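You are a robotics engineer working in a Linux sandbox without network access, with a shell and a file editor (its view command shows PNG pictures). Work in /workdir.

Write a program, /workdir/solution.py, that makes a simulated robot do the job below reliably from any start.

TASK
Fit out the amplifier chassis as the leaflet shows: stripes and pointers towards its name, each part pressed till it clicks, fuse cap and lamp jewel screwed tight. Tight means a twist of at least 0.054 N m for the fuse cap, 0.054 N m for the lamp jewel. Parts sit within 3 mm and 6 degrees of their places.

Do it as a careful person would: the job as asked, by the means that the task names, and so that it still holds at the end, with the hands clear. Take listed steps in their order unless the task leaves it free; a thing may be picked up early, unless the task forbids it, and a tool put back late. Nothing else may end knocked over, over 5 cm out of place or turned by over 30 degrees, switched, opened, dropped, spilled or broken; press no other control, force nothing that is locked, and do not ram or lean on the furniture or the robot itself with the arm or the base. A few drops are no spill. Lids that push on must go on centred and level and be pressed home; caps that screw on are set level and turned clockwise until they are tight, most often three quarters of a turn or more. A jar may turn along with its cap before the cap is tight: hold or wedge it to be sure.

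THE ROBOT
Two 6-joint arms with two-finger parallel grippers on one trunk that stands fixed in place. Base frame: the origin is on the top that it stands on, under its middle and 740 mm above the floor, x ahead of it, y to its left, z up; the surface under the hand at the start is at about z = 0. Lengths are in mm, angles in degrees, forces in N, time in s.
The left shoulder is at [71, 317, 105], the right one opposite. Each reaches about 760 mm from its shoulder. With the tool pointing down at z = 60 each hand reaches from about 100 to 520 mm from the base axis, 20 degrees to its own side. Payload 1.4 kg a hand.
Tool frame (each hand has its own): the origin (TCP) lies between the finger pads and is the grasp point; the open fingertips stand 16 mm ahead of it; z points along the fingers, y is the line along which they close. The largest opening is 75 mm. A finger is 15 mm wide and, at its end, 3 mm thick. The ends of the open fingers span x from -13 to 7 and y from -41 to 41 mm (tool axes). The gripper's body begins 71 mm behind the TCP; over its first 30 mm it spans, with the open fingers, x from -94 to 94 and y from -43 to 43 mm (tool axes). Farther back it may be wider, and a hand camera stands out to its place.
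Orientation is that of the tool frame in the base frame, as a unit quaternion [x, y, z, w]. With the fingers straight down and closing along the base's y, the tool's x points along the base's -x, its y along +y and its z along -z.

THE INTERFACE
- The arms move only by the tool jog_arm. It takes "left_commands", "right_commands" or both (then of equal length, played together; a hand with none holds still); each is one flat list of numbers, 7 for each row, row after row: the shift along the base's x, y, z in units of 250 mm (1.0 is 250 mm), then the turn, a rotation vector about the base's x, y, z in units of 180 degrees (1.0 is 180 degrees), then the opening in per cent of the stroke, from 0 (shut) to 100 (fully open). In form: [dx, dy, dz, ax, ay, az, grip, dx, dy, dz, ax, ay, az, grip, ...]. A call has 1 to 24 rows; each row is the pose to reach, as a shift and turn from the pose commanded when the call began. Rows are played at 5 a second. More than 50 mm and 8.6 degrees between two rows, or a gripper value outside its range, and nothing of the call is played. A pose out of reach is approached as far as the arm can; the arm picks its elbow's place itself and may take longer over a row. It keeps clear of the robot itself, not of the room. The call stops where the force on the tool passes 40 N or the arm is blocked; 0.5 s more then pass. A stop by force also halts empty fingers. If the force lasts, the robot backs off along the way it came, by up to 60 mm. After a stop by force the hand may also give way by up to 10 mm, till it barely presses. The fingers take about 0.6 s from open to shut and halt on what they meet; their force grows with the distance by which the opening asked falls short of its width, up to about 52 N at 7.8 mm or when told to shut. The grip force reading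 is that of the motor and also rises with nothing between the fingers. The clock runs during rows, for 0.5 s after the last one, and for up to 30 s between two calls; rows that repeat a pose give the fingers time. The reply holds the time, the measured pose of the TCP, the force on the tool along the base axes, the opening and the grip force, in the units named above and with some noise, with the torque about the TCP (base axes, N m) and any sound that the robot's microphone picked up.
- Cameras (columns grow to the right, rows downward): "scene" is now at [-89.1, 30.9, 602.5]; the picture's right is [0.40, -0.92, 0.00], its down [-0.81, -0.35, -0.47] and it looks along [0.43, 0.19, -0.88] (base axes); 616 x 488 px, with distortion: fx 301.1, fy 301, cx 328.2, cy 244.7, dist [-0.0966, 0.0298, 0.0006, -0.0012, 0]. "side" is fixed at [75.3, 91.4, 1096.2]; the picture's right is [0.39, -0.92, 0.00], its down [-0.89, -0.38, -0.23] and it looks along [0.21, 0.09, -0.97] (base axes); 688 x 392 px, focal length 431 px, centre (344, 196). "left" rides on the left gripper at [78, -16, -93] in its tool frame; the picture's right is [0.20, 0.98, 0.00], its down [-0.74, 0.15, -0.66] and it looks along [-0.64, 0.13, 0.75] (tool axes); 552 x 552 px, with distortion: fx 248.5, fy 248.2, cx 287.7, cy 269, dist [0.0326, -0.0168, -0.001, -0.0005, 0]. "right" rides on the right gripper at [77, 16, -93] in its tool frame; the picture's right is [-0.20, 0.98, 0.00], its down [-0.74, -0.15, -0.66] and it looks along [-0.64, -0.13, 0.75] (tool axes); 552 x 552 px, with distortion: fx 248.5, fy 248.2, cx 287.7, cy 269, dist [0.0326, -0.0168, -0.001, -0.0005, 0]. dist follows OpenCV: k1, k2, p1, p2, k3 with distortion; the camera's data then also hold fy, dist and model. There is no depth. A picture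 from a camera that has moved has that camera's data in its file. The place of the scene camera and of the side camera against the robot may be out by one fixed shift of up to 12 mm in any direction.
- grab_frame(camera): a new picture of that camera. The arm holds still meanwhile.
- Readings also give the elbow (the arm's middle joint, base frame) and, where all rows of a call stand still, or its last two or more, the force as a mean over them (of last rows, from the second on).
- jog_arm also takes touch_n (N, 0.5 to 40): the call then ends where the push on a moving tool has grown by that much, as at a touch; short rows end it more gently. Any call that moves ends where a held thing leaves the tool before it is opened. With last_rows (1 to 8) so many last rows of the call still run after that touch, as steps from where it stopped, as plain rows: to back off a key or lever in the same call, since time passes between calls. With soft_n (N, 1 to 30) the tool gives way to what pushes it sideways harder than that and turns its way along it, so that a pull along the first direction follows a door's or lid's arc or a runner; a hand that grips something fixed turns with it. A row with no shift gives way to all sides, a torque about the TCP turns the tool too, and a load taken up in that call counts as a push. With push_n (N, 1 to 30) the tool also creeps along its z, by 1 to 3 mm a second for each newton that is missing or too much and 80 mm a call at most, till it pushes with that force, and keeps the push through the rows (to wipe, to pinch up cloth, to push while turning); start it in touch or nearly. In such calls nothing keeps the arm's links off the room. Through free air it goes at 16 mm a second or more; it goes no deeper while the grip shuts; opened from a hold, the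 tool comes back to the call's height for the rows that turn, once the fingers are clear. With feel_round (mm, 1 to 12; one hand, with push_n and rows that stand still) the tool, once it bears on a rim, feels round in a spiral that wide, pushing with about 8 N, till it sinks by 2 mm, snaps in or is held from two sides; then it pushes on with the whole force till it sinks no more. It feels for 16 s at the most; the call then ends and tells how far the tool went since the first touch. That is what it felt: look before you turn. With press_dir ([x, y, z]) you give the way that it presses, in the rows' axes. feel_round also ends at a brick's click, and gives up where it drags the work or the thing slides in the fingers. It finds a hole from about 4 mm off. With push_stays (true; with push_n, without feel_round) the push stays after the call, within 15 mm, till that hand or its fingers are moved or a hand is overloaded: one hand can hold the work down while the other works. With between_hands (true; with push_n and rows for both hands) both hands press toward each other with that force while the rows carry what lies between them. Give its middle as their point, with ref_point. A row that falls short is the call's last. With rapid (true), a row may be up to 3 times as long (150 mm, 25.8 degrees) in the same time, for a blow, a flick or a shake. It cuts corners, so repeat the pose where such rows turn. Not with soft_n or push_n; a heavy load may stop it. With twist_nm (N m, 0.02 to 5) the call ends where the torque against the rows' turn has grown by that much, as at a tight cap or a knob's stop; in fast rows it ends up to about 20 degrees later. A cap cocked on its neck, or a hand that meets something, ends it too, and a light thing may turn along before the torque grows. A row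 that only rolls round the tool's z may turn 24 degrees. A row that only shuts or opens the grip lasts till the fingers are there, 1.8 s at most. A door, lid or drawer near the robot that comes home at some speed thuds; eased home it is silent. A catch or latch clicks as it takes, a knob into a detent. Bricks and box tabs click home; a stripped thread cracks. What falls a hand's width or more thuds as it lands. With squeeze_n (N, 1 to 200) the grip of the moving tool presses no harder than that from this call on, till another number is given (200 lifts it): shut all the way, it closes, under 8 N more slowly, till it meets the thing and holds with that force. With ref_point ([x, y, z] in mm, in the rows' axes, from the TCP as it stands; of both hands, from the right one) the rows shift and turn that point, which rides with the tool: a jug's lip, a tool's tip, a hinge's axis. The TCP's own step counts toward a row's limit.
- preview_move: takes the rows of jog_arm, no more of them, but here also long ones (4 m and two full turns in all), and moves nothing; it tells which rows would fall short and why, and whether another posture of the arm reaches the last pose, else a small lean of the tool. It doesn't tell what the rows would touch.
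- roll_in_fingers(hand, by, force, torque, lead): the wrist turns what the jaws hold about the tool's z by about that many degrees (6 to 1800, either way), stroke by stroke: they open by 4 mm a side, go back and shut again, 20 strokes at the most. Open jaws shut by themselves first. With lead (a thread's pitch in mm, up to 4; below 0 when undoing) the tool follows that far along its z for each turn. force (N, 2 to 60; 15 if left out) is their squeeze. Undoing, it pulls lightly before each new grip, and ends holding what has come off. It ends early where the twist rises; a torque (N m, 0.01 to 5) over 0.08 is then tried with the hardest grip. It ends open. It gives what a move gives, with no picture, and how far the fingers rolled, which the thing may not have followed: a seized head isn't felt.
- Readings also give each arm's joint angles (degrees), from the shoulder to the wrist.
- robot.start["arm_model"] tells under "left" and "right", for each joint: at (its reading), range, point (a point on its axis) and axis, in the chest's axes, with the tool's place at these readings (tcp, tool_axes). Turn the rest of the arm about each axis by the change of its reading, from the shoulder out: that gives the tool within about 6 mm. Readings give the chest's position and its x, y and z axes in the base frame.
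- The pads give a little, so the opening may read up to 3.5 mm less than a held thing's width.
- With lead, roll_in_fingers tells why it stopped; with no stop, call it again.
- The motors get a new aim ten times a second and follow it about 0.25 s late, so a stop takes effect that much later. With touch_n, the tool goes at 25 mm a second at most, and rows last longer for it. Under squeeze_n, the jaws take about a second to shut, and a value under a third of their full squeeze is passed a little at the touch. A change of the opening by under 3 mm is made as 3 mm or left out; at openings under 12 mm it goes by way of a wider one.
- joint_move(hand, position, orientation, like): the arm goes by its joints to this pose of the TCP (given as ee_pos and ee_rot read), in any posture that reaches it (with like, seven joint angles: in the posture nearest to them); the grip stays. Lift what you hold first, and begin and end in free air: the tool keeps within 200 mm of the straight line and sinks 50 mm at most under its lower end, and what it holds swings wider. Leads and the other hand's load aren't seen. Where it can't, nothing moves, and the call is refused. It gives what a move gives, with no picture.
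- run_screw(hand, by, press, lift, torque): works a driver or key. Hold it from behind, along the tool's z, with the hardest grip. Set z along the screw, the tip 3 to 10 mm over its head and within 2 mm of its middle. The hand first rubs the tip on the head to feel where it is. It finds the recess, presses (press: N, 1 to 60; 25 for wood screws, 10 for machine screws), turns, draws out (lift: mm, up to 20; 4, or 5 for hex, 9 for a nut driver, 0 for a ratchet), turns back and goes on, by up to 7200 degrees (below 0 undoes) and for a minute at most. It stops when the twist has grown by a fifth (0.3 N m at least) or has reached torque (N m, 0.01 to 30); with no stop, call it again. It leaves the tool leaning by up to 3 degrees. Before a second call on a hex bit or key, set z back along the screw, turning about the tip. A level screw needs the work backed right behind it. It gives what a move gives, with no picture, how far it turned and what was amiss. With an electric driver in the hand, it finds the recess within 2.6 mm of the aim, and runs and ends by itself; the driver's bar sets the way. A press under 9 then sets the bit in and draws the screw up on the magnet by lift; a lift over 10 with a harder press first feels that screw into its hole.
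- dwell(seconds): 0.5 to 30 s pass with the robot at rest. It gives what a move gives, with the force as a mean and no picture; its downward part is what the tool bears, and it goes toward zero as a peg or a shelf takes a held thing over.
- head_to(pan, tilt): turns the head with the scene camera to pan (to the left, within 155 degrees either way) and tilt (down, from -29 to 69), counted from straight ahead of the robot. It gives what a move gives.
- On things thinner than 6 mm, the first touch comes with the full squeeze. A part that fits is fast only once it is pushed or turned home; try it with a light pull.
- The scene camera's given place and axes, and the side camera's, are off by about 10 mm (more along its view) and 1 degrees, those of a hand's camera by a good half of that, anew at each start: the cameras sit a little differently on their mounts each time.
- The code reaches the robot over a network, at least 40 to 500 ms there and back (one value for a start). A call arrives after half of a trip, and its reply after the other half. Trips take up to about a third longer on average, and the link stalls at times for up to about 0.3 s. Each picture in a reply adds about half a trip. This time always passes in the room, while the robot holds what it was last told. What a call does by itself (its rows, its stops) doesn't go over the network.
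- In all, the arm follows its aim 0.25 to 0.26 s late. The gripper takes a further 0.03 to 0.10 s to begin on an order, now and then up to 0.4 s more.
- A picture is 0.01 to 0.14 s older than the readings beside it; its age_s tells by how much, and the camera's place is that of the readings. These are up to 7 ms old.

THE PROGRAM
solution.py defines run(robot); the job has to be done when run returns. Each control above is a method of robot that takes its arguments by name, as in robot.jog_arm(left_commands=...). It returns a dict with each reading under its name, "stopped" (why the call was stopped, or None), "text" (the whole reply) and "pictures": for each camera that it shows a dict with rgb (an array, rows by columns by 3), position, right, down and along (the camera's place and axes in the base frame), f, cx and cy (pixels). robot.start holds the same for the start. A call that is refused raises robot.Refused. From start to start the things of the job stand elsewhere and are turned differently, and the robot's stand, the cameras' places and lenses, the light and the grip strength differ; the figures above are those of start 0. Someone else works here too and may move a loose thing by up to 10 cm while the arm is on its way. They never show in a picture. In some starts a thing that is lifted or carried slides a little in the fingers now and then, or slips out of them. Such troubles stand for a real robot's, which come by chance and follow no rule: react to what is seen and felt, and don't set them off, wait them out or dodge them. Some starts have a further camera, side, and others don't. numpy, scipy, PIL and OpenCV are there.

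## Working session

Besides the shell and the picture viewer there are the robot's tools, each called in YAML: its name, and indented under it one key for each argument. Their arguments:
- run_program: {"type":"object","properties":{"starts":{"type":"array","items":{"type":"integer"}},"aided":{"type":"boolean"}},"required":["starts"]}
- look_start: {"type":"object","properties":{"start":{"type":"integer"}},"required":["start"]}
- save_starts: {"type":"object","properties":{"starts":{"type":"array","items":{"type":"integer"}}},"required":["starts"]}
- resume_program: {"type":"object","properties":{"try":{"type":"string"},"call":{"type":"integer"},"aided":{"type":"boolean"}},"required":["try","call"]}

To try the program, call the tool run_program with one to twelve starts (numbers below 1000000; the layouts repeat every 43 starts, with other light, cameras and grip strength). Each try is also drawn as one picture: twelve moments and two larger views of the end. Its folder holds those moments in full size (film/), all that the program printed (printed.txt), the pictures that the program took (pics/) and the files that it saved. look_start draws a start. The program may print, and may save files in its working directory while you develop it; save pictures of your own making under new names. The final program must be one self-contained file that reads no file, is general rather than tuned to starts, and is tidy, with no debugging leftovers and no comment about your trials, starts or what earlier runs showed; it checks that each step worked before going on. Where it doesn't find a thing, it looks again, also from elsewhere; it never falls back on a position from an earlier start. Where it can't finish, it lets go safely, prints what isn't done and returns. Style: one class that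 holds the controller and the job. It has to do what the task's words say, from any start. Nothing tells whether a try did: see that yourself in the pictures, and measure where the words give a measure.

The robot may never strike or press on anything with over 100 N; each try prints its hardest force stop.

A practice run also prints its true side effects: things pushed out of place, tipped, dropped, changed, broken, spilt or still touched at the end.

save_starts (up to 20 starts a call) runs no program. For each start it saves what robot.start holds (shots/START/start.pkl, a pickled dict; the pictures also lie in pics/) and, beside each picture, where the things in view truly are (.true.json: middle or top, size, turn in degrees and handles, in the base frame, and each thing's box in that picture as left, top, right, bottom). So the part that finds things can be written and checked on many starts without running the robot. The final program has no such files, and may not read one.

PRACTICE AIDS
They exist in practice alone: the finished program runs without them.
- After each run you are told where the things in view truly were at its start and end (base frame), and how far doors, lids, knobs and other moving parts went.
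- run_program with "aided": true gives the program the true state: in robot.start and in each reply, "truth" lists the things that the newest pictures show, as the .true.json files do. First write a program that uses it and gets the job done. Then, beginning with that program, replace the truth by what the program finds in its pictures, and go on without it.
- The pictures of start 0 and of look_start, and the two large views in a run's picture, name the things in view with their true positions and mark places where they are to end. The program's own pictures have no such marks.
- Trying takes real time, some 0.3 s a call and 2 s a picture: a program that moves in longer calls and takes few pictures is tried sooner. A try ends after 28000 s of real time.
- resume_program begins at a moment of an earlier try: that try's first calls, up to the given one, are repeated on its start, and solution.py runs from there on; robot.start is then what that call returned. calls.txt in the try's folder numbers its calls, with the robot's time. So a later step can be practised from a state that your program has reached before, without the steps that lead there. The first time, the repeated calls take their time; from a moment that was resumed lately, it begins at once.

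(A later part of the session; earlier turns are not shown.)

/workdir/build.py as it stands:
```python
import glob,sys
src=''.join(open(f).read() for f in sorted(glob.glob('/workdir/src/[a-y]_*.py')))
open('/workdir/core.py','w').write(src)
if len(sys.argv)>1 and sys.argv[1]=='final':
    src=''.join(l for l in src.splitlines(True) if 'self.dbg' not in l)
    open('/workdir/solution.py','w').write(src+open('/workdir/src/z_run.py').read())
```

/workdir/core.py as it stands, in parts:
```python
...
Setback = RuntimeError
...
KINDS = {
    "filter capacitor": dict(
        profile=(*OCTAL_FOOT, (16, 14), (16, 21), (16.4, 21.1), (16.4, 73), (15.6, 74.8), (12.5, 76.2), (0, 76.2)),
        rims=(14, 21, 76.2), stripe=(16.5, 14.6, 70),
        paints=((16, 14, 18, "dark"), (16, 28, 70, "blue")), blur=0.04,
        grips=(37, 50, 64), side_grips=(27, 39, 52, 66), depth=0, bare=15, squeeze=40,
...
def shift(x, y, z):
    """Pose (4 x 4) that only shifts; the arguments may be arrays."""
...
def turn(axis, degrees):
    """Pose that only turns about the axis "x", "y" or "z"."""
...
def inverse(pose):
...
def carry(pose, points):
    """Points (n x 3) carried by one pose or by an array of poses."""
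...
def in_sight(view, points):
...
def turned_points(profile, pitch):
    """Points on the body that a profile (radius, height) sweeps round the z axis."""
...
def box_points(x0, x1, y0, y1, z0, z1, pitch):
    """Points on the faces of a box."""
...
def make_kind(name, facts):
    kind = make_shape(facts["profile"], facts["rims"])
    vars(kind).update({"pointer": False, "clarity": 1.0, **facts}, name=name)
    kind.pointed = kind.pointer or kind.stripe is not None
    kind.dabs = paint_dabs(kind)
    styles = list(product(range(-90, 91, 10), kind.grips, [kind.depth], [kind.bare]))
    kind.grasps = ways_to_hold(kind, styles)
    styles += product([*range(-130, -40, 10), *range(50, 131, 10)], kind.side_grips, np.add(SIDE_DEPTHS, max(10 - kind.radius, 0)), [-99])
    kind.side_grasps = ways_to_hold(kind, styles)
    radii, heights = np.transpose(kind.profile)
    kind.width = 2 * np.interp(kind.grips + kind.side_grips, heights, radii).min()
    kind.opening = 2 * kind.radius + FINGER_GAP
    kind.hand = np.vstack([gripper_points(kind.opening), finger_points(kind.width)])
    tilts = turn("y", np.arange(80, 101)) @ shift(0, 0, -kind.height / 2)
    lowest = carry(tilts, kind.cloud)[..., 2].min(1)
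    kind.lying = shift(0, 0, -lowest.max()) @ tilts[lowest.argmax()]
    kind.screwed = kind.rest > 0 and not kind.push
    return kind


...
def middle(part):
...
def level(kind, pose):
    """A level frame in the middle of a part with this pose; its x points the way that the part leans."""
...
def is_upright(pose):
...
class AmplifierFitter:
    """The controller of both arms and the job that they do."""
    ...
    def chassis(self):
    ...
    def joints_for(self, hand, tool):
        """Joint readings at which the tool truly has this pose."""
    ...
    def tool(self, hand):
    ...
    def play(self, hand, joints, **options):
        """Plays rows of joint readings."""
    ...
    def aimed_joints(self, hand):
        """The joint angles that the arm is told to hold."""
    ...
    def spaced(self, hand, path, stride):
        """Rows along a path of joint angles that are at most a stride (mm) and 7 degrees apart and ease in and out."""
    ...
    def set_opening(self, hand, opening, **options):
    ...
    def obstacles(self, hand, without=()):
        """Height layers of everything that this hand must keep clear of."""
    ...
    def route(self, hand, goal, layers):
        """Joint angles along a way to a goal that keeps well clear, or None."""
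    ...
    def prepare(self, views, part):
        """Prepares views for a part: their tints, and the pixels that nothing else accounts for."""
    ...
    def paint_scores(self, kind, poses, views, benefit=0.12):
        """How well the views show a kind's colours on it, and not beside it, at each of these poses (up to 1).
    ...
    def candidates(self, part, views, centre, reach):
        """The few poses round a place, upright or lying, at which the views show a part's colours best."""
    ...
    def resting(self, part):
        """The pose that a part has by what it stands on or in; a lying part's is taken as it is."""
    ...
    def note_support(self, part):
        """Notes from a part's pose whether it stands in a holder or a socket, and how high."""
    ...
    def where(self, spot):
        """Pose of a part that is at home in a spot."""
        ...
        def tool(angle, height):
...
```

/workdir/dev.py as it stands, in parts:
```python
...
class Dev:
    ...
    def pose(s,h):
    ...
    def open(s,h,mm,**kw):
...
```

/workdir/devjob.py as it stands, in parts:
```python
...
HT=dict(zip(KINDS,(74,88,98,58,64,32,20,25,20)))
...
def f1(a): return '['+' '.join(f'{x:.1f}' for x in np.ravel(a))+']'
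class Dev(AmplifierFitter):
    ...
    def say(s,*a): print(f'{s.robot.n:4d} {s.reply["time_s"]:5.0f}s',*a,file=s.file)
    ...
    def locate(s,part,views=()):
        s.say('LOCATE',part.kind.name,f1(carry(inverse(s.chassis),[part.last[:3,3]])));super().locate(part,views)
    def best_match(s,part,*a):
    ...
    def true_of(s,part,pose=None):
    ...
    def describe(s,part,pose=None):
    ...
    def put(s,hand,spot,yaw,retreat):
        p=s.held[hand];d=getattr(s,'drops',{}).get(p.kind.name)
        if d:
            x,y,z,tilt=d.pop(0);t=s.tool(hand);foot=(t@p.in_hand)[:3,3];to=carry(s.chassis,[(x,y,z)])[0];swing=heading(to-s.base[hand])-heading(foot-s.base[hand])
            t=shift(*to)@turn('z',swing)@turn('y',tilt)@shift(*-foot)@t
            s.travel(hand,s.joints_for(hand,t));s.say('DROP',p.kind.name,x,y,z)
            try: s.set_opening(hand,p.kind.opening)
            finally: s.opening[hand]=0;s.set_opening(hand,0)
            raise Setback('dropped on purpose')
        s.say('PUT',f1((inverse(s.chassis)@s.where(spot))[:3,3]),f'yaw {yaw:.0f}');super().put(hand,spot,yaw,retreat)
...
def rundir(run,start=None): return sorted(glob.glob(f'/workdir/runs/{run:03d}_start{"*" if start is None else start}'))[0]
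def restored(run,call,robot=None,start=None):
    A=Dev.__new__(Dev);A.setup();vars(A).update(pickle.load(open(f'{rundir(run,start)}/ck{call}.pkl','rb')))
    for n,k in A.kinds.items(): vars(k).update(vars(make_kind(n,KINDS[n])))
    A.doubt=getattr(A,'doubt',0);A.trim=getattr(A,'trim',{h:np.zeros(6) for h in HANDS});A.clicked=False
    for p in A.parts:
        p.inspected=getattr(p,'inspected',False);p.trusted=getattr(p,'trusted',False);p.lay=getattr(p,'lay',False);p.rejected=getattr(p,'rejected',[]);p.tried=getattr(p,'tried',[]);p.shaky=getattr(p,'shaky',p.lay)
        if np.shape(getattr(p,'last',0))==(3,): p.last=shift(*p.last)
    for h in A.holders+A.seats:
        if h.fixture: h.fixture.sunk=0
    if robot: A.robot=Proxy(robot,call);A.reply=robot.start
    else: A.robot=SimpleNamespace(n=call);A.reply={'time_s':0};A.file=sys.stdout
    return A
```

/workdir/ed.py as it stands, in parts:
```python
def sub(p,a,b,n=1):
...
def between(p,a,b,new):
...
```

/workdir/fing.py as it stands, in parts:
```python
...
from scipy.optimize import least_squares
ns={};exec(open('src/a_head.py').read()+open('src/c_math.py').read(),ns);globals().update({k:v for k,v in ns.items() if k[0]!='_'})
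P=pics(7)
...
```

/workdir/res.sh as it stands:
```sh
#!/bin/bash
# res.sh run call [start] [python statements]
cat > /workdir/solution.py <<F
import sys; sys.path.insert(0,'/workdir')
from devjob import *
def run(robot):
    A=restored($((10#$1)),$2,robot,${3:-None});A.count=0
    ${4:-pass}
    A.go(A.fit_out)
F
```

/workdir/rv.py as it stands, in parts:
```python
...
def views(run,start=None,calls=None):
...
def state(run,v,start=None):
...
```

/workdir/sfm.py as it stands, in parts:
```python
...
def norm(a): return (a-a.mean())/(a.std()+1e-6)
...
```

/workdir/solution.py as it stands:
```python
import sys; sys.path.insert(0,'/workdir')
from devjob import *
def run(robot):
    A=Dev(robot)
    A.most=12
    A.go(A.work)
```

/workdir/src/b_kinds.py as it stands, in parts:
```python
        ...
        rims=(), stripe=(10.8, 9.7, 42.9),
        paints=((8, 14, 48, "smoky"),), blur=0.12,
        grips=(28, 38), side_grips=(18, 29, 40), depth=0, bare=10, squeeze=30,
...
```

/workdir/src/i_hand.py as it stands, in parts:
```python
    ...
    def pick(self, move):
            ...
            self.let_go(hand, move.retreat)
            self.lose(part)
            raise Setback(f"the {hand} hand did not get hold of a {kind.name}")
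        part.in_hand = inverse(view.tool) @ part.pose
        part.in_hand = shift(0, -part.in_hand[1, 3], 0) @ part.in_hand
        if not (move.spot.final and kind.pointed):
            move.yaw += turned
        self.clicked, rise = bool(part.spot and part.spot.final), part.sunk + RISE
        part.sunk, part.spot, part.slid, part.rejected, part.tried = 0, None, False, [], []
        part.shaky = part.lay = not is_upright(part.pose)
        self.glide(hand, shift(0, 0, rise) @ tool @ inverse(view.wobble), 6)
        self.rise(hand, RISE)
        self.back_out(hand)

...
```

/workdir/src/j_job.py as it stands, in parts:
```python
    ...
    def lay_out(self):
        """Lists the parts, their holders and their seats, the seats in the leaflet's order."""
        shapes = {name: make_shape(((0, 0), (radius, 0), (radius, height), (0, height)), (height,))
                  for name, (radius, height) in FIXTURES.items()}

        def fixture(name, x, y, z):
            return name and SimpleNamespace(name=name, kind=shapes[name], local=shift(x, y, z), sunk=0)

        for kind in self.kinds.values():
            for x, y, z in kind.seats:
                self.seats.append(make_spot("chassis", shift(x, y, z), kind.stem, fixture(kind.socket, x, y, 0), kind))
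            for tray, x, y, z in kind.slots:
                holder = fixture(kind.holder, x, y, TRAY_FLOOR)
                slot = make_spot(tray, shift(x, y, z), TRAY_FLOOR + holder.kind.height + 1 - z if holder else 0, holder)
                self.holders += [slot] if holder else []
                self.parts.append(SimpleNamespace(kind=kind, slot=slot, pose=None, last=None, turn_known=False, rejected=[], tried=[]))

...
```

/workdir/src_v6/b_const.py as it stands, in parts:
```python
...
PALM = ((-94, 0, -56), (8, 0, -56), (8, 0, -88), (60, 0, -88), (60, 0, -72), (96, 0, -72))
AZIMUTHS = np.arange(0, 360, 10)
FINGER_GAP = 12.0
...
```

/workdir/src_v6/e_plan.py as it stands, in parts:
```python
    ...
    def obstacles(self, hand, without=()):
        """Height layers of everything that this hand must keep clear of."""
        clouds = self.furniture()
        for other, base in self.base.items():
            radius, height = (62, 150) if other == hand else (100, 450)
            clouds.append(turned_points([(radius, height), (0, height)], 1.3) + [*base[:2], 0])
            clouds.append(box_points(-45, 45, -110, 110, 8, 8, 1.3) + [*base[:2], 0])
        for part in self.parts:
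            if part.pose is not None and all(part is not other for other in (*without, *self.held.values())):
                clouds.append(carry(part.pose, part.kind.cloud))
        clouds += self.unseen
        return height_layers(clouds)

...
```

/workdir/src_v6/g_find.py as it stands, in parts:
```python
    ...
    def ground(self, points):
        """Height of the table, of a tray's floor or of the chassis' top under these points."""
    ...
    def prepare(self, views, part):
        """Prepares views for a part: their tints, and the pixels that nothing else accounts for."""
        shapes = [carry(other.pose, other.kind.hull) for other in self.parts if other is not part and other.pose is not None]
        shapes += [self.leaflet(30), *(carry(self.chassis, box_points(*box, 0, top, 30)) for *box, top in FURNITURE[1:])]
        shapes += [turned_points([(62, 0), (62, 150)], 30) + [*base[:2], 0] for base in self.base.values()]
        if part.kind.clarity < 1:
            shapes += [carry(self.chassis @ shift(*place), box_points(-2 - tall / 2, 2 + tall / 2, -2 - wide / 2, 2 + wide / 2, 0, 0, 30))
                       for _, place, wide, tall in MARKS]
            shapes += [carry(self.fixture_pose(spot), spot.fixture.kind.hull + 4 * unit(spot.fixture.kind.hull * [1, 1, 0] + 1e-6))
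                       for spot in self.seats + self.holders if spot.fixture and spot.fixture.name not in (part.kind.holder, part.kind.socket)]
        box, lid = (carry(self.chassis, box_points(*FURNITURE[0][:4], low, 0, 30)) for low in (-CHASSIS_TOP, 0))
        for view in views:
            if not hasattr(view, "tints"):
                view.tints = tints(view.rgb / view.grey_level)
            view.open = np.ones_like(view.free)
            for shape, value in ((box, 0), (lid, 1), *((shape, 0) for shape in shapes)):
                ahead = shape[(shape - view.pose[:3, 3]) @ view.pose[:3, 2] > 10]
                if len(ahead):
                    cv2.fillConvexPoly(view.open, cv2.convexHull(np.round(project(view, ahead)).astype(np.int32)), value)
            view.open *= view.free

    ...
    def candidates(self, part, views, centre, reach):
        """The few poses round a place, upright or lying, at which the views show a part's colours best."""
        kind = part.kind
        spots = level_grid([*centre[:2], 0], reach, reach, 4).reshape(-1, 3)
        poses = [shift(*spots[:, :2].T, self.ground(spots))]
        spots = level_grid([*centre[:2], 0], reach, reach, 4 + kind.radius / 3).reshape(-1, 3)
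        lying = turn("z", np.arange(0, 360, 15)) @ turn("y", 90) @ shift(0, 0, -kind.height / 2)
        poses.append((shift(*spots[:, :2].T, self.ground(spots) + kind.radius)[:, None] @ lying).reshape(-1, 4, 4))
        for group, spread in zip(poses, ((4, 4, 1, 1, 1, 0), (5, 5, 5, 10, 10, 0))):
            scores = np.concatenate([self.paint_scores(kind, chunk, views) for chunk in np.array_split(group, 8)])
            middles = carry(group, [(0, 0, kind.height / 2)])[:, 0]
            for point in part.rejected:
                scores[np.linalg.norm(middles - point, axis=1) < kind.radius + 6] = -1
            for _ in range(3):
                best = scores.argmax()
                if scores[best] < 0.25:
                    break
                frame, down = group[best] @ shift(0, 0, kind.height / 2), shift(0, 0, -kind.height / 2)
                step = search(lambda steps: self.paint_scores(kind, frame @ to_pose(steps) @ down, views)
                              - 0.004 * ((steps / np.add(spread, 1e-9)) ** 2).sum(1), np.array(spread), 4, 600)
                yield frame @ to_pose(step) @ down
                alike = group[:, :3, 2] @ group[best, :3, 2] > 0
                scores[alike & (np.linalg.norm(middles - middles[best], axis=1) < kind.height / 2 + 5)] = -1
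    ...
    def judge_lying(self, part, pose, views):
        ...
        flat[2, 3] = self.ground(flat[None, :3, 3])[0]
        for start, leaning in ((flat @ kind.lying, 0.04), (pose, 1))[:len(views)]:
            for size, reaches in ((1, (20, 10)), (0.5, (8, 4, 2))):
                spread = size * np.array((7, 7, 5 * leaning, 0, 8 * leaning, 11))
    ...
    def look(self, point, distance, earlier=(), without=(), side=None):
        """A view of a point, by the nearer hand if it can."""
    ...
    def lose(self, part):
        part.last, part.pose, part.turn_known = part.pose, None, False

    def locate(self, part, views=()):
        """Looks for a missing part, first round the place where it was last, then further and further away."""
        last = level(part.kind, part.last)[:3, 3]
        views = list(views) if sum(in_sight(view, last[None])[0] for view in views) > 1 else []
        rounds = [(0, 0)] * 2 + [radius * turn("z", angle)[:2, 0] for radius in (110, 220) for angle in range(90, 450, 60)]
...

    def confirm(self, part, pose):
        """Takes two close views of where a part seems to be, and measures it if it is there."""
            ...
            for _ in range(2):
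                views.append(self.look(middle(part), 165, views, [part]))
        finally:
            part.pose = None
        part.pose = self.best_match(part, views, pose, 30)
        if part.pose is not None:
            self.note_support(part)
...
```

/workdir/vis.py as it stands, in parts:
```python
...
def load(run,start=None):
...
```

View /workdir/v/a.png

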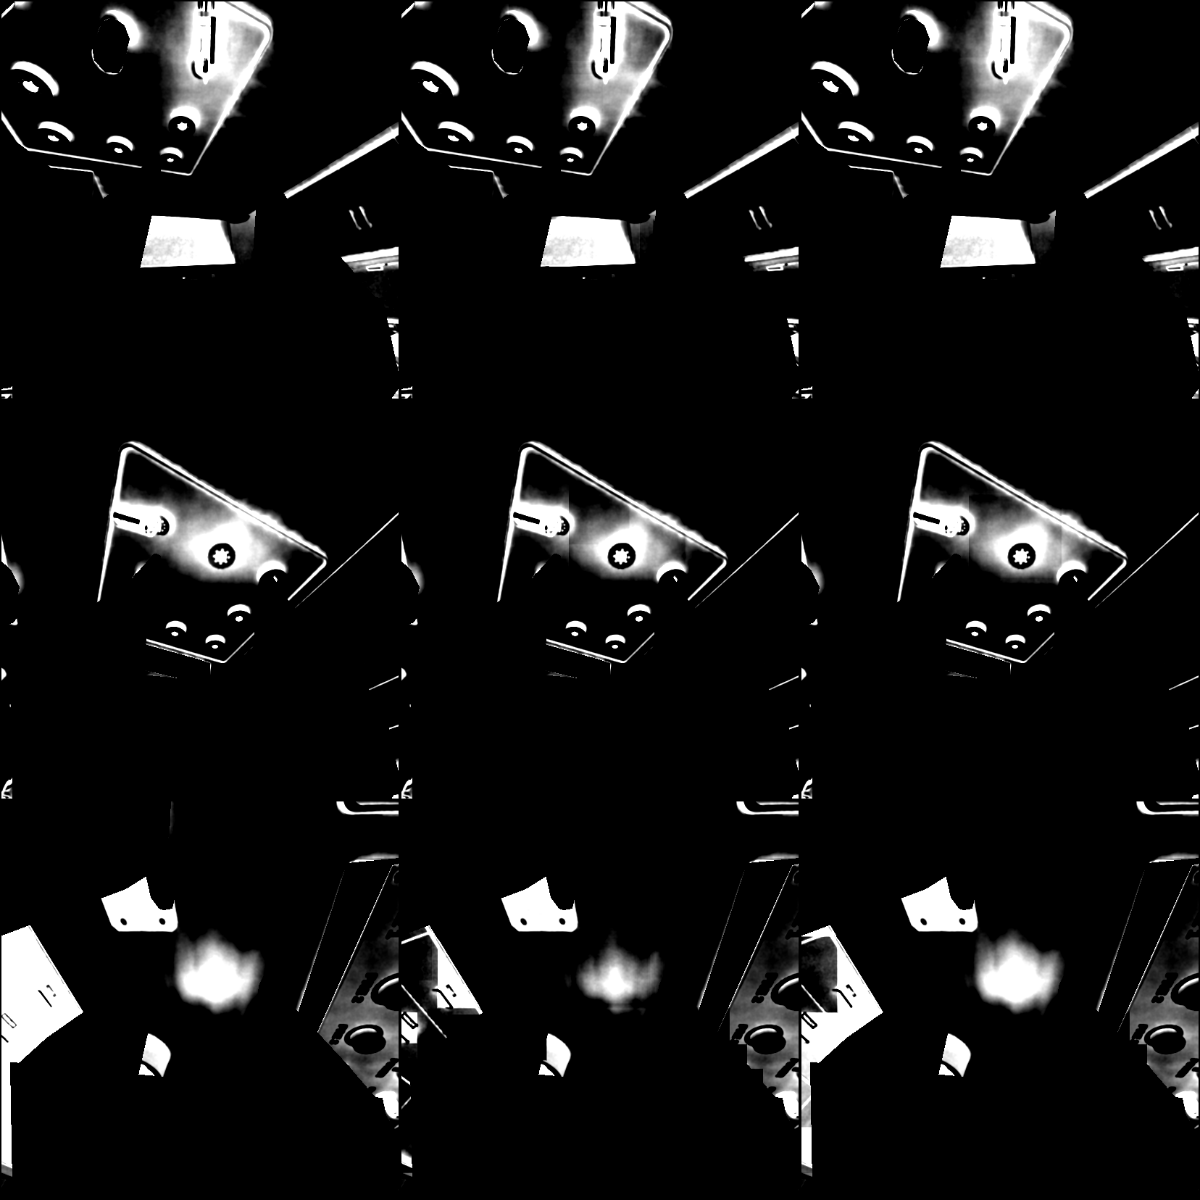

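```bash
cd /workdir && cat > t52.py <<'E'
from rv import *
import sys,collections,core
OPT={'smoky':((8,14,48,"smoky"),),'dark':((6,20,46,"dark"),),'glint':((7,14,48,"glinting"),),'s+d':((8,14,48,"smoky"),(6,20,46,"dark")),'s+d+g':((8,14,48,"smoky"),(6,20,46,"dark"),(7,14,48,"glinting"))}
KK={n:make_kind('preamp valve',{**KINDS['preamp valve'],'paints':p}) for n,p in OPT.items()}
R=collections.defaultdict(list);name='preamp valve'
for run,st in [(47,99),(47,100),(47,101),(46,93),(46,96),(46,97),(40,88),(40,90),(47,102),(47,103),(46,94),(46,95)]:
    d=rundir(run,st);calls=[]
    for l in open(d+'/log.txt'):
        if ('measure True' in l or ' held ' in l) and ('preamp' in l): calls.append((int(l.split()[0]),' held ' in l))
    calls=dict(calls[::2])
    for v in views(run,st,calls):
        held=calls[v.call];A=state(run,v,st)
        ts=[t for t in v.truth if t['name']==name and t['tilt']<2]
        if not ts or not any(p.kind.name==name and p.pose is not None for p in A.parts): continue
        t=min(ts,key=lambda t:np.linalg.norm(carry(v.W,[t['centre']])[0]-v.tool[:3,3]))
        T=shift(*carry(v.W,[t['centre']])[0])@shift(0,0,-devjob.HT[name]/2)
        p=min((p for p in A.parts if p.kind.name==name and p.pose is not None),key=lambda p:-p.pose[2,3]*(p.sunk==0) if held else np.linalg.norm((p.pose-T)[:3,3]))
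        for q in A.parts:
            if q is not p and q.pose is not None and np.linalg.norm((q.pose-T)[:3,3])<8: q.pose=None
        A.prepare([v],p);R[held].append([A.paint_scores(k,T[None],[v],0.02)[0] for k in KK.values()])
for k,r in R.items(): print(k,len(r),*[(n,np.percentile(np.array(r)[:,i],[0,10,50]).round(2).tolist()) for i,n in enumerate(KK)])
V=views(47,99,[451,455]);A=state(47,V[-1],99)
p=[p for p in A.parts if p.kind.name=='preamp valve' and p.pose is None][0]
A.prepare(V,p);last=A.chassis@shift(-76.8,390.2,-41);centre=level(p.kind,last)[:3,3]
for n,k in KK.items():
    p.kind=k;print(n)
    for p.pose in A.candidates(p,V,centre,280):
        A.note_support(p);a=A.describe(p);ps=A.paint_scores(p.kind,p.pose[None],V)[0]
        p.pose,paint,sup=(A.judge if is_upright(p.pose) else A.judge_lying)(p,A.resting(p),V)
        print('  %.2f'%ps,A.describe(p)[13:].split('true')[0],'%.2f %.2f'%(paint,sup))
E
time python3 t52.py
```

```text
False 51 ('smoky', [0.33, 0.41, 0.57]) ('dark', [0.24, 0.3, 0.45]) ('glint', [0.25, 0.35, 0.51]) ('s+d', [0.37, 0.44, 0.51]) ('s+d+g', [0.38, 0.43, 0.5])
True 45 ('smoky', [-0.07, 0.02, 0.33]) ('dark', [0.07, 0.13, 0.29]) ('glint', [0.0, 0.1, 0.26]) ('s+d', [0.03, 0.08, 0.28]) ('s+d+g', [0.05, 0.09, 0.27])
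smoky
  0.62 at [-83.4 398.8 -45.0] yaw 1.1 tilt 0.0 | err [15.9 14.5 12.0]  0.57 0.13
  0.65 at [-29.7 390.6 -45.0] yaw 1.1 tilt 0.0 | err [69.4 5.3 12.0]  0.52 0.10
  0.67 at [-76.0 318.9 -45.0] yaw 1.1 tilt 0.0 | err [1.2 8.9 -4.0]  0.27 0.08
  0.73 at [-254.8 116.9 -43.8] yaw 83.9 tilt 82.0 head 83 | err [-175.8 -81.3 -27.8]  0.66 0.41
  0.73 at [-44.4 169.1 -36.0] yaw 179.9 tilt 92.0 head -3 | err [60.3 -63.6 -25.0]  0.11 0.31
  0.73 at [12.9 165.0 -39.4] yaw 1.1 tilt 90.0 head -179 | err [59.7 -66.6 -27.4]  0.07 0.33
dark
  0.77 at [-90.2 383.9 -45.0] yaw 1.1 tilt 0.0 | err [8.8 -0.3 12.0]  0.44 0.17
  0.49 at [-76.0 318.9 -45.0] yaw 1.1 tilt 0.0 | err [1.2 8.9 -4.0]  0.14 0.08
  0.45 at [-2.0 383.2 -45.1] yaw 1.1 tilt 0.0 | err [97.0 -2.6 11.9]  0.15 0.14
  0.82 at [-121.2 376.6 -34.3] yaw 19.5 tilt 89.9 head 20 | err [5.1 2.3 -6.2]  0.58 0.29
  0.78 at [-66.4 397.3 -34.4] yaw -157.1 tilt 89.9 head -159 | err [5.7 2.6 -6.4]  0.64 0.26
  0.51 at [-80.3 329.9 -34.3] yaw 116.6 tilt 90.1 head -69 | err [7.0 -7.2 -22.4]  0.04 0.10
glint
  0.86 at [-90.2 383.9 -45.0] yaw 1.1 tilt 0.0 | err [8.8 -0.3 12.0]  0.59 0.18
  0.76 at [-8.3 392.2 -45.1] yaw 1.1 tilt 0.0 | err [90.9 6.5 11.9]  0.51 0.18
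  0.73 at [-112.6 379.2 -45.0] yaw 1.1 tilt 0.0 | err [-13.7 -4.5 12.0]  0.62 0.17
  0.81 at [-124.5 373.7 -37.6] yaw 18.1 tilt 68.8 head 21 | err [-0.3 -0.7 0.9]  0.75 0.42
  0.82 at [-69.0 390.9 -24.1] yaw 14.5 tilt 99.9 head -164 | err [2.5 -1.0 -1.1]  0.74 0.33
  0.79 at [79.2 404.9 -34.2] yaw 114.1 tilt 98.7 head -66 | err [169.0 65.5 -26.6]  0.33 0.28
s+d
  0.66 at [-90.2 383.9 -45.0] yaw 1.1 tilt 0.0 | err [8.8 -0.3 12.0]  0.48 0.17
  0.62 at [-75.9 318.9 -45.0] yaw 1.1 tilt 0.0 | err [1.3 8.8 -4.0]  0.21 0.07
  0.43 at [-27.2 384.9 -45.1] yaw 1.1 tilt 0.0 | err [71.8 -0.5 11.9]  0.34 0.16
  0.69 at [-69.7 395.8 -34.5] yaw -157.5 tilt 89.9 head -159 | err [2.3 1.4 -6.5]  0.54 0.26
  0.68 at [-131.0 378.9 -25.8] yaw 176.5 tilt 106.6 head 1 | err [-4.3 -4.6 -6.0]  0.55 0.31
  0.56 at [-29.0 365.7 -34.4] yaw -142.4 tilt 90.0 head 45 | err [90.6 0.5 -6.4]  0.15 0.15
s+d+g
  0.71 at [-90.2 383.9 -45.0] yaw 1.1 tilt 0.0 | err [8.8 -0.3 12.0]  0.52 0.17
  0.49 at [-2.0 383.2 -45.1] yaw 1.1 tilt 0.0 | err [97.0 -2.7 11.9]  0.27 0.14
  0.63 at [-107.5 381.2 -45.0] yaw 1.1 tilt 0.0 | err [-8.5 -2.6 12.0]  0.41 0.19
  0.71 at [-69.1 390.9 -23.9] yaw 12.8 tilt 100.2 head -164 | err [2.5 -1.0 -1.1]  0.60 0.34
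  0.69 at [-129.7 366.3 -52.2] yaw 18.5 tilt 67.8 head 20 | err [-5.7 -8.3 -13.2]  0.47 0.39
  0.47 at [91.2 221.6 -34.3] yaw -54.8 tilt 90.0 head 124 | err [152.3 12.8 -22.3]  0.26 0.15
real	0m29.974s
user	0m38.819s
sys	0m0.669s
```

```bash
cd /workdir && grep -n "\.last\b\|last=" src/*.py devjob.py | cut -c1-150 && python3 - <<'E'
from ed import *
sub('src/b_kinds.py','''paints=((8, 14, 48, "smoky"),), blur=0.12''','''paints=((6, 20, 46, "dark"), (7, 14, 48, "glinting")), blur=0.12''')
sub('src/g_find.py','''        shapes += [turned_points([(62, 0), (62, 150)], 30) + [*base[:2], 0] for base in self.base.values()]
''','''        shapes += [shape + [*base[:2], 0] for base in self.base.values()
                   for shape in (turned_points([(62, 0), (62, 150)], 30), box_points(*BASE_PLATE, 0, 8, 30))]
''')
sub('src/e_plan.py','box_points(-45, 45, -110, 110, 8, 8, 1.3)','box_points(*BASE_PLATE, 8, 8, 1.3)')
sub('src/b_const.py','''AZIMUTHS = ''','''# The plate under an arm: from and to along x and y.
BASE_PLATE = (-45, 45, -110, 110)
AZIMUTHS = ''')
sub('src/g_find.py','''            for point in part.rejected:
                scores[''','''            ranges = np.array([np.linalg.norm((middles - base)[:, :2], axis=1) for base in self.base.values()]).min(0)
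            scores[(ranges > 620) | (middles[:, 0] < 40)] = -1
            for point in part.rejected:
                scores[''')
between('src/g_find.py','''        for start, leaning in ((flat''','''            for size, reaches''','''        starts = [(flat @ kind.lying, 0.04)]
        if len(views) > 1:
            leans = flat @ shift(0, 0, kind.radius + 0.15 * kind.height) @ turn("y", [72, 108]) @ shift(0, 0, -kind.height / 2)
            starts += [(start, 1) for start in (pose, *leans)]
        for start, leaning in starts:
''')
sub('src/g_find.py','''        part.last, part.pose, part.turn_known = part.pose, None, False
''','''        part.lost_at.append(part.pose)
        part.pose, part.turn_known = None, False
''')
between('src/g_find.py','''        last = level(part.kind, part.last)''','''    def confirm''','''        last = level(part.kind, part.lost_at[-1])[:3, 3]
        views = list(views) if sum(in_sight(view, last[None])[0] for view in views) > 1 else []
        rounds = [(0, 0)] * 2 + [radius * turn("z", angle)[:2, 0] for radius in (110, 220) for angle in range(90, 450, 60)]
        for offset in rounds:
            spot = last + [*offset, 0]
            spot[2] = self.ground(spot[None])[0] + 20
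            self.unseen = [turned_points([(200, part.kind.height + 15), (0, part.kind.height + 15)], 1.3) + last * [1, 1, 0]]
            try:
                match = self.best_match(part, views, part.lost_at[-1], 280) if views else None
                if match is not None:
                    if self.confirm(part, match):
                        part.trusted = np.linalg.norm(middle(part) - last) < 8
                        return
                    part.rejected.append(level(part.kind, match)[:3, 3])
                for _ in range(1 if views else 2):
                    views = [*views[-4:], self.look(spot, 210, views[-2:])]
            except Setback:
                continue
            finally:
                self.unseen = []
        part.rejected, part.lost_at = part.rejected * (len(part.lost_at) > 1), part.lost_at[:1]
        raise Setback(f"a {part.kind.name} is not to be found")

''')
sub('src/g_find.py','''then further and further away."""''','''then further and further away.

        If that fails, the next search begins where it first went missing."""''')
sub('src/g_find.py','''                views.append(self.look(middle(part), 165, views, [part]))
        finally:
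            part.pose = None
        part.pose = self''','''                views.append(self.look(middle(part), 165, views, [part]))
        except Setback:
            part.pose = None
            return False
        part.pose = self''')
sub('src/j_job.py','pose=None, last=None, turn_known=False, rejected=[], tried=[]','pose=None, turn_known=False, lost_at=[], rejected=[], tried=[]')
sub('src/i_hand.py','''part.sunk, part.spot, part.slid, part.rejected, part.tried = 0, None, False, [], []''','''part.sunk, part.spot, part.slid = 0, None, False
        part.lost_at, part.rejected, part.tried = [], [], []''')
sub('devjob.py','[part.last[:3,3]]','[part.lost_at[-1][:3,3]]')
sub('devjob.py',"        if np.shape(getattr(p,'last',0))==(3,): p.last=shift(*p.last)\n","        if not hasattr(p,'lost_at'): p.lost_at=[] if p.last is None or p.pose is not None else [p.last]\n")
E
python3 build.py; cat > t53.py <<'E'
from rv import *
V=views(47,99,[451,455]);A=state(47,V[-1],99)
p=[p for p in A.parts if p.kind.name=='preamp valve' and p.pose is None][0]
import time;t=time.time()
last=A.chassis@shift(-76.8,390.2,-41);r=A.best_match(p,V,last,280);print(time.time()-t)
A.best_match(p,V,r,30);print(time.time()-t)
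E
python3 t53.py; cat t30.py | head -40; grep -l "best_match" t*.py
```

```text
src/g_find.py:275:        part.last, part.pose, part.turn_known = part.pose, None, False
src/g_find.py:279:        last = level(part.kind, part.last)[:3, 3]
src/g_find.py:287:                match = self.best_match(part, views, part.last, 280) if views else None
src/j_job.py:19:                self.parts.append(SimpleNamespace(kind=kind, slot=slot, pose=None, last=None, turn_known=False, rejected=[], tried=[])
devjob.py:27:        s.say('LOCATE',part.kind.name,f1(carry(inverse(s.chassis),[part.last[:3,3]])));super().locate(part,views)
devjob.py:132:        if np.shape(getattr(p,'last',0))==(3,): p.last=shift(*p.last)
 447     0s   match preamp valve at [-124.5 373.7 -37.7] yaw 24.4 tilt 68.5 head 21 | err [-0.3 -0.7 0.9] true yaw 9 tilt 68 foot -52
5.690902948379517
 447     0s   match preamp valve at [-124.5 373.7 -37.7] yaw 20.3 tilt 68.7 head 21 | err [-0.3 -0.7 0.9] true yaw 9 tilt 68 foot -52
9.141475915908813
from rv import *
import sys
st=int(sys.argv[2]);calls=[int(x) for x in sys.argv[3:]]
grid([lab(cv2.resize(gain(upright(v),0.7),(480,480)),f'{st} {v.call}') for v in views(int(sys.argv[1]),st,calls)],min(3,len(calls)))
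t53.py
tpairs.py
```

```bash
cd /workdir && cat > t54.py <<'E'
from rv import *
import re,multiprocessing as mp,io
def one(job):
    run,st=job;d=rundir(run,st);out=[];prev=None
    allc=[w['call'] for w in pickle.load(open(d+'/views.pkl','rb'))]
    for l in open(d+'/log.txt'):
        if 'LOCATE' in l: prev=None
        m=re.match(r' *(\d+).*match (.*?) at \[(.*?)\] yaw (\S+) tilt (\S+) head (\S+) \| err \[(.*?)\] true yaw (\S+) tilt (\S+)',l)
        if m and prev:
            c=int(m[1]);cs=[x for x in allc if x<=c][-2:]
            if np.linalg.norm(np.array(m[7].split(),float))>40: continue
            V=views(run,st,cs);A=state(run,V[-1],st);A.file=io.StringIO()
            A.truth=V[0].truth+V[1].truth
            a=np.radians(float(prev[6]));T=A.chassis@shift(*np.array(prev[3].split(),float))@turn('z',float(prev[6]))@turn('y',float(prev[5]))
            p=min((p for p in A.parts if p.kind.name==m[2]),key=lambda p:0 if p.pose is None else np.linalg.norm((p.pose-T)[:3,3]))
            p.rejected=[];r=AmplifierFitter.best_match(A,p,V,T,30);t=A.true_of(p,r) if r is not None else None
            out.append(f'{run}:{st}/{c} {m[2][:5]} T{m[9]} old [{m[7]}] t{m[5]} new '+(f'{f1(t[1])} t{np.degrees(np.arccos(r[2,2])):.0f}' if t else 'None'))
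        if m: prev=m
    return out
jobs=[(r,int(d.split('start')[1])) for r in (38,40,46,47) for d in sorted(glob.glob(f'runs/{r:03d}_start*')) if glob.glob(d+'/views.pkl')]
with mp.Pool(2) as P: print('\n'.join(sum(P.map(one,jobs,1),[])))
E
time python3 t54.py
```

```text
multiprocessing.pool.RemoteTraceback: 
"""
Traceback (most recent call last):
  File "/workdir/t54.py", line 12, in one
    V=views(run,st,cs);A=state(run,V[-1],st);A.file=io.StringIO()
                         ~~~~~^^^^^^^^^^^^^^
  File "/workdir/rv.py", line 20, in state
    A=restored(run,max([c for c in cks if c<=v.call] or cks[:1]),None,start);A.places=list(v.places);A.truth=v.truth
  File "/workdir/devjob.py", line 132, in restored
    if not hasattr(p,'lost_at'): p.lost_at=[] if p.last is None or p.pose is not None else [p.last]
                                                 ^^^^^^
AttributeError: 'types.SimpleNamespace' object has no attribute 'last'
"""

The above exception was the direct cause of the following exception:

Traceback (most recent call last):
  File "/workdir/t54.py", line 21, in <module>
    with mp.Pool(2) as P: print('\n'.join(sum(P.map(one,jobs,1),[])))
                                              ~~~~~^^^^^^^^^^^^
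AttributeError: 'types.SimpleNamespace' object has no attribute 'last'

real	1m48.164s
user	3m32.270s
sys	0m0.633s
```

```bash
cd /workdir && sed -i "s/p.lost_at=\[\] if p.last is None or/p.lost_at=[] if getattr(p,'last',None) is None or/" devjob.py && time python3 t54.py
```

```text
38:10/56 power T73 old [0.1 -1.8 0.1] t73.0 new [0.1 -1.8 0.1] t73
38:10/65 recti T93 old [-0.9 0.9 -0.9] t85.8 new [-0.9 0.9 -0.9] t86
38:10/224 power T92 old [-1.6 3.7 -0.6] t91.5 new [-1.6 3.7 -0.6] t91
38:11/51 filte T90 old [-1.6 1.3 0.9] t90.1 new [-1.6 1.3 0.9] t90
38:11/59 recti T86 old [-0.2 1.3 0.0] t81.6 new [-0.2 1.3 0.0] t82
38:15/49 recti T86 old [-1.7 -0.1 4.9] t81.8 new [-1.7 -0.1 4.9] t82
38:16/51 power T92 old [2.8 1.0 0.7] t91.2 new [2.8 1.0 0.6] t91
38:16/60 recti T86 old [-0.8 0.2 -0.5] t85.5 new [-0.8 0.2 -0.5] t86
38:18/53 recti T86 old [0.1 -0.6 -0.7] t85.7 new [0.1 -0.6 -0.7] t86
38:42/50 filte T103 old [-3.1 0.6 0.7] t103.5 new [-3.1 0.6 0.7] t103
38:42/58 power T92 old [-2.9 1.7 -0.6] t90.4 new [-2.9 1.6 -0.6] t90
38:42/66 recti T101 old [-0.7 -0.0 -0.3] t98.6 new [-0.7 -0.0 -0.3] t99
40:88/52 recti T86 old [1.5 0.3 2.0] t81.9 new [1.5 0.3 2.1] t82
40:89/742 fuse  T24 old [0.6 -0.7 0.3] t110.4 new [0.9 -0.5 1.0] t101
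40:90/52 recti T86 old [1.3 1.1 0.5] t86.0 new [1.3 1.1 0.5] t86
40:91/52 filte T90 old [2.1 0.7 0.9] t89.4 new [2.1 0.7 0.9] t89
40:91/61 recti T86 old [2.2 0.2 -0.5] t85.3 new [2.2 0.2 -0.5] t85
40:92/51 recti T97 old [-1.0 0.8 2.1] t93.5 new [-1.0 0.8 2.2] t93
46:93/50 filte T90 old [-1.7 0.2 1.2] t89.7 new [-1.8 0.2 1.1] t90
46:94/51 filte T90 old [-1.0 0.3 1.4] t90.0 new [-1.0 0.3 1.4] t90
46:94/59 power T92 old [-1.4 0.5 0.1] t91.4 new [0.1 0.3 -0.3] t96
46:95/52 filte T90 old [-1.7 0.3 1.0] t89.8 new [-1.7 0.3 1.1] t90
46:96/53 power T73 old [5.8 -3.8 -10.4] t93.2 new [3.1 1.2 -3.8] t85
46:96/62 recti T93 old [-2.0 1.3 -1.2] t86.2 new [-2.0 1.3 -1.2] t86
46:97/51 filte T90 old [-1.5 -0.5 3.2] t91.6 new [-1.5 -0.5 3.2] t92
46:97/59 recti T86 old [0.1 1.3 -0.5] t86.0 new [0.0 1.3 -0.5] t86
46:97/201 filte T93 old [1.7 -0.2 1.5] t94.2 new [1.7 -0.2 1.5] t94
47:100/51 filte T90 old [-1.2 -0.0 1.3] t90.2 new [-1.2 -0.0 1.3] t90
47:101/48 recti T86 old [-2.8 1.8 2.3] t82.9 new [-2.8 1.8 2.3] t83
47:102/55 power T92 old [1.9 2.1 -0.5] t91.1 new [1.9 2.1 -0.4] t91
47:102/63 recti T86 old [-1.5 -0.3 -1.0] t85.6 new [-1.5 -0.3 -1.0] t86
47:104/52 recti T86 old [-0.1 -0.9 -0.1] t85.9 new [-0.0 -0.9 -0.1] t86
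47:99/49 recti T86 old [1.4 -0.9 0.6] t85.5 new [1.4 -0.9 0.6] t86
real	4m11.895s
user	8m1.432s
sys	0m0.851s
```

```bash
cd /workdir && python3 - <<'E'
from ed import *
sub('src/c_math.py','np.arange(80, 101)','np.arange(86, 101)')
between('devjob.py',"            x,y,z,tilt=d.pop(0)","            try: s.set_opening(hand,p.kind.opening)","""            n=d.pop(0);goal=s.joints_for(hand,shift(0,0,spot.sunk+24)@s.where(spot)@turn('z',yaw)@inverse(p.in_hand))
            rows=s.spaced(hand,np.vstack([s.aimed_joints(hand),s.route(hand,goal,s.obstacles(hand))]),35)[:n]
            s.play(hand,rows);s.say('DROP',p.kind.name,f1((inverse(s.chassis)@s.tool(hand)@p.in_hand)[:3,3]))
""")
E
python3 build.py; python3 -c "
from core import *
for n,f in KINDS.items():
    k=make_kind(n,f);print(n,round(np.degrees(np.arccos(k.lying[2,2]))),carry(k.lying,[(0,0,k.height/2)])[0].round(1))"
grep "=== seat" runs/047_start101/log.txt | awk '{print $1,$5}' | tr '\n' ';'; grep -n "def set_opening" -A4 devjob.py
```

```text
filter capacitor 90 [ 0.   0.  16.4]
power valve 91 [ 0.   0.  15.7]
rectifier valve 86 [ 0.   0.  18.6]
preamp valve 90 [ 0.   0.  10.6]
valve shield 90 [ 0.   0.  12.8]
glass fuse 90 [0.  0.  2.9]
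lamp jewel 90 [ 0.   0.  10.6]
fuse cap 90 [ 0.   0.  11.1]
control knob 100 [ 0.   0.  12.3]
48 0;80 1;108 2;139 3;168 4;196 4;228 4;267 5;305 6;329 7;356 8;381 8;411 9;441 10;468 11;494 12;518 12;654 12;677 12;775 14;803 15;831 16;105:    def set_opening(s,h,o,**k):
106-        if o>0 and sys._getframe(1).f_code.co_name=='screw': s.say('   stroke',f1(np.array(sys._getframe(1).f_locals.get('moments',[]))*100),'z',f1((inverse(s.chassis)@s.tool(h))[:3,3]),'open',s.reply[h+'_opening'])
107-        return super().set_opening(h,o,**k)
108-    def advance(s,seats):
109-        seat=seats[0]
```

```bash
cd /workdir && ./res.sh 47 267 101 "A.most=30;A.drops={'preamp valve':[4],'valve shield':[4],'glass fuse':[3],'lamp jewel':[4],'fuse cap':[4]}"
```

```text
(no output)
```

resume_program:
  try: "047_start101"
  call: 267
  aided: true

```text
start 101: the program ran to its end; ended at 1943 s after 511 calls; force stops 0; side effects: none; picture: runs/048_start101/film.png
truly, at the start (base frame, mm): filter capacitor middle [340.0, 390.0, 44.0], turned -87.0 degrees; filter capacitor middle [340.0, 230.0, 44.0], turned -80.0 degrees; rectifier valve middle [339.0, 569.0, 19.0], turned 130.0 degrees; power valve middle [417.0, 310.0, 51.0], turned -97.0 degrees; power valve middle [417.0, 230.0, 51.0], turned -95.0 degrees; preamp valve middle [263.0, 390.0, 38.0], turned -81.0 degrees; preamp valve middle [263.0, 310.0, 38.0], turned -102.0 degrees; preamp valve middle [263.0, 230.0, 38.0], turned -82.0 degrees; valve shield middle [417.0, -230.0, 37.0], turned -83.0 degrees; valve shield middle [417.0, -310.0, 37.0], turned -91.0 degrees; valve shield middle [417.0, -390.0, 37.0], turned -95.0 degrees; control knob middle [340.0, -230.0, 15.0], turned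 -95.0 degrees; control knob middle [340.0, -310.0, 15.0], turned -96.0 degrees; control knob middle [340.0, -390.0, 15.0], turned -91.0 degrees; fuse cap middle [263.0, -310.0, 18.0], turned -90.0 degrees; lamp jewel middle [263.0, -390.0, 15.0], turned -90.0 degrees
truly, at the end (base frame, mm): filter capacitor middle [412.0, 31.0, 87.0], turned -89.0 degrees; filter capacitor middle [411.0, -31.0, 87.0], turned -90.0 degrees; rectifier valve middle [340.0, 108.0, 99.0], turned -89.0 degrees; power valve middle [340.0, 40.0, 94.0], turned -90.0 degrees; power valve middle [340.0, -28.0, 94.0], turned -90.0 degrees; preamp valve middle [181.0, 370.0, 10.0], turned -180.0 degrees; preamp valve middle [270.0, 70.0, 81.0], turned -91.0 degrees; preamp valve middle [270.0, 18.0, 81.0], turned -90.0 degrees; valve shield middle [417.0, -230.0, 37.0], turned -83.0 degrees; valve shield middle [417.0, -310.0, 37.0], turned -91.0 degrees; valve shield middle [417.0, -390.0, 37.0], turned -95.0 degrees; control knob middle [340.0, -230.0, 15.0], turned -95.0 degrees; control knob middle [340.0, -310.0, 15.0], turned -96.0 degrees; control knob middle [340.0, -390.0, 15.0], turned -91.0 degrees; fuse cap middle [263.0, -310.0, 18.0], turned -90.0 degrees; lamp jewel middle [263.0, -390.0, 15.0], turned -90.0 degrees
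dropped on purpose
a preamp valve is not where it was
no hand can bring a preamp valve to its place
the left hand is caught on something
the left hand is caught on something
no hand can bring a preamp valve to its place
the left hand is caught on something
the left hand is caught on something
no hand can bring a preamp valve to its place
the left hand is caught on something
the left hand is caught on something
no hand can bring a preamp valve to its place
a preamp valve stands otherwise than it seemed
no hand can bring a preamp valve to its place
a preamp valve stands otherwise than it seemed
no hand can bring a preamp valve to its place
the left hand is caught on something
no hand can bring a preamp valve to its place
a preamp valve stands otherwise than it seemed
the left hand is caught on something
done 7
```

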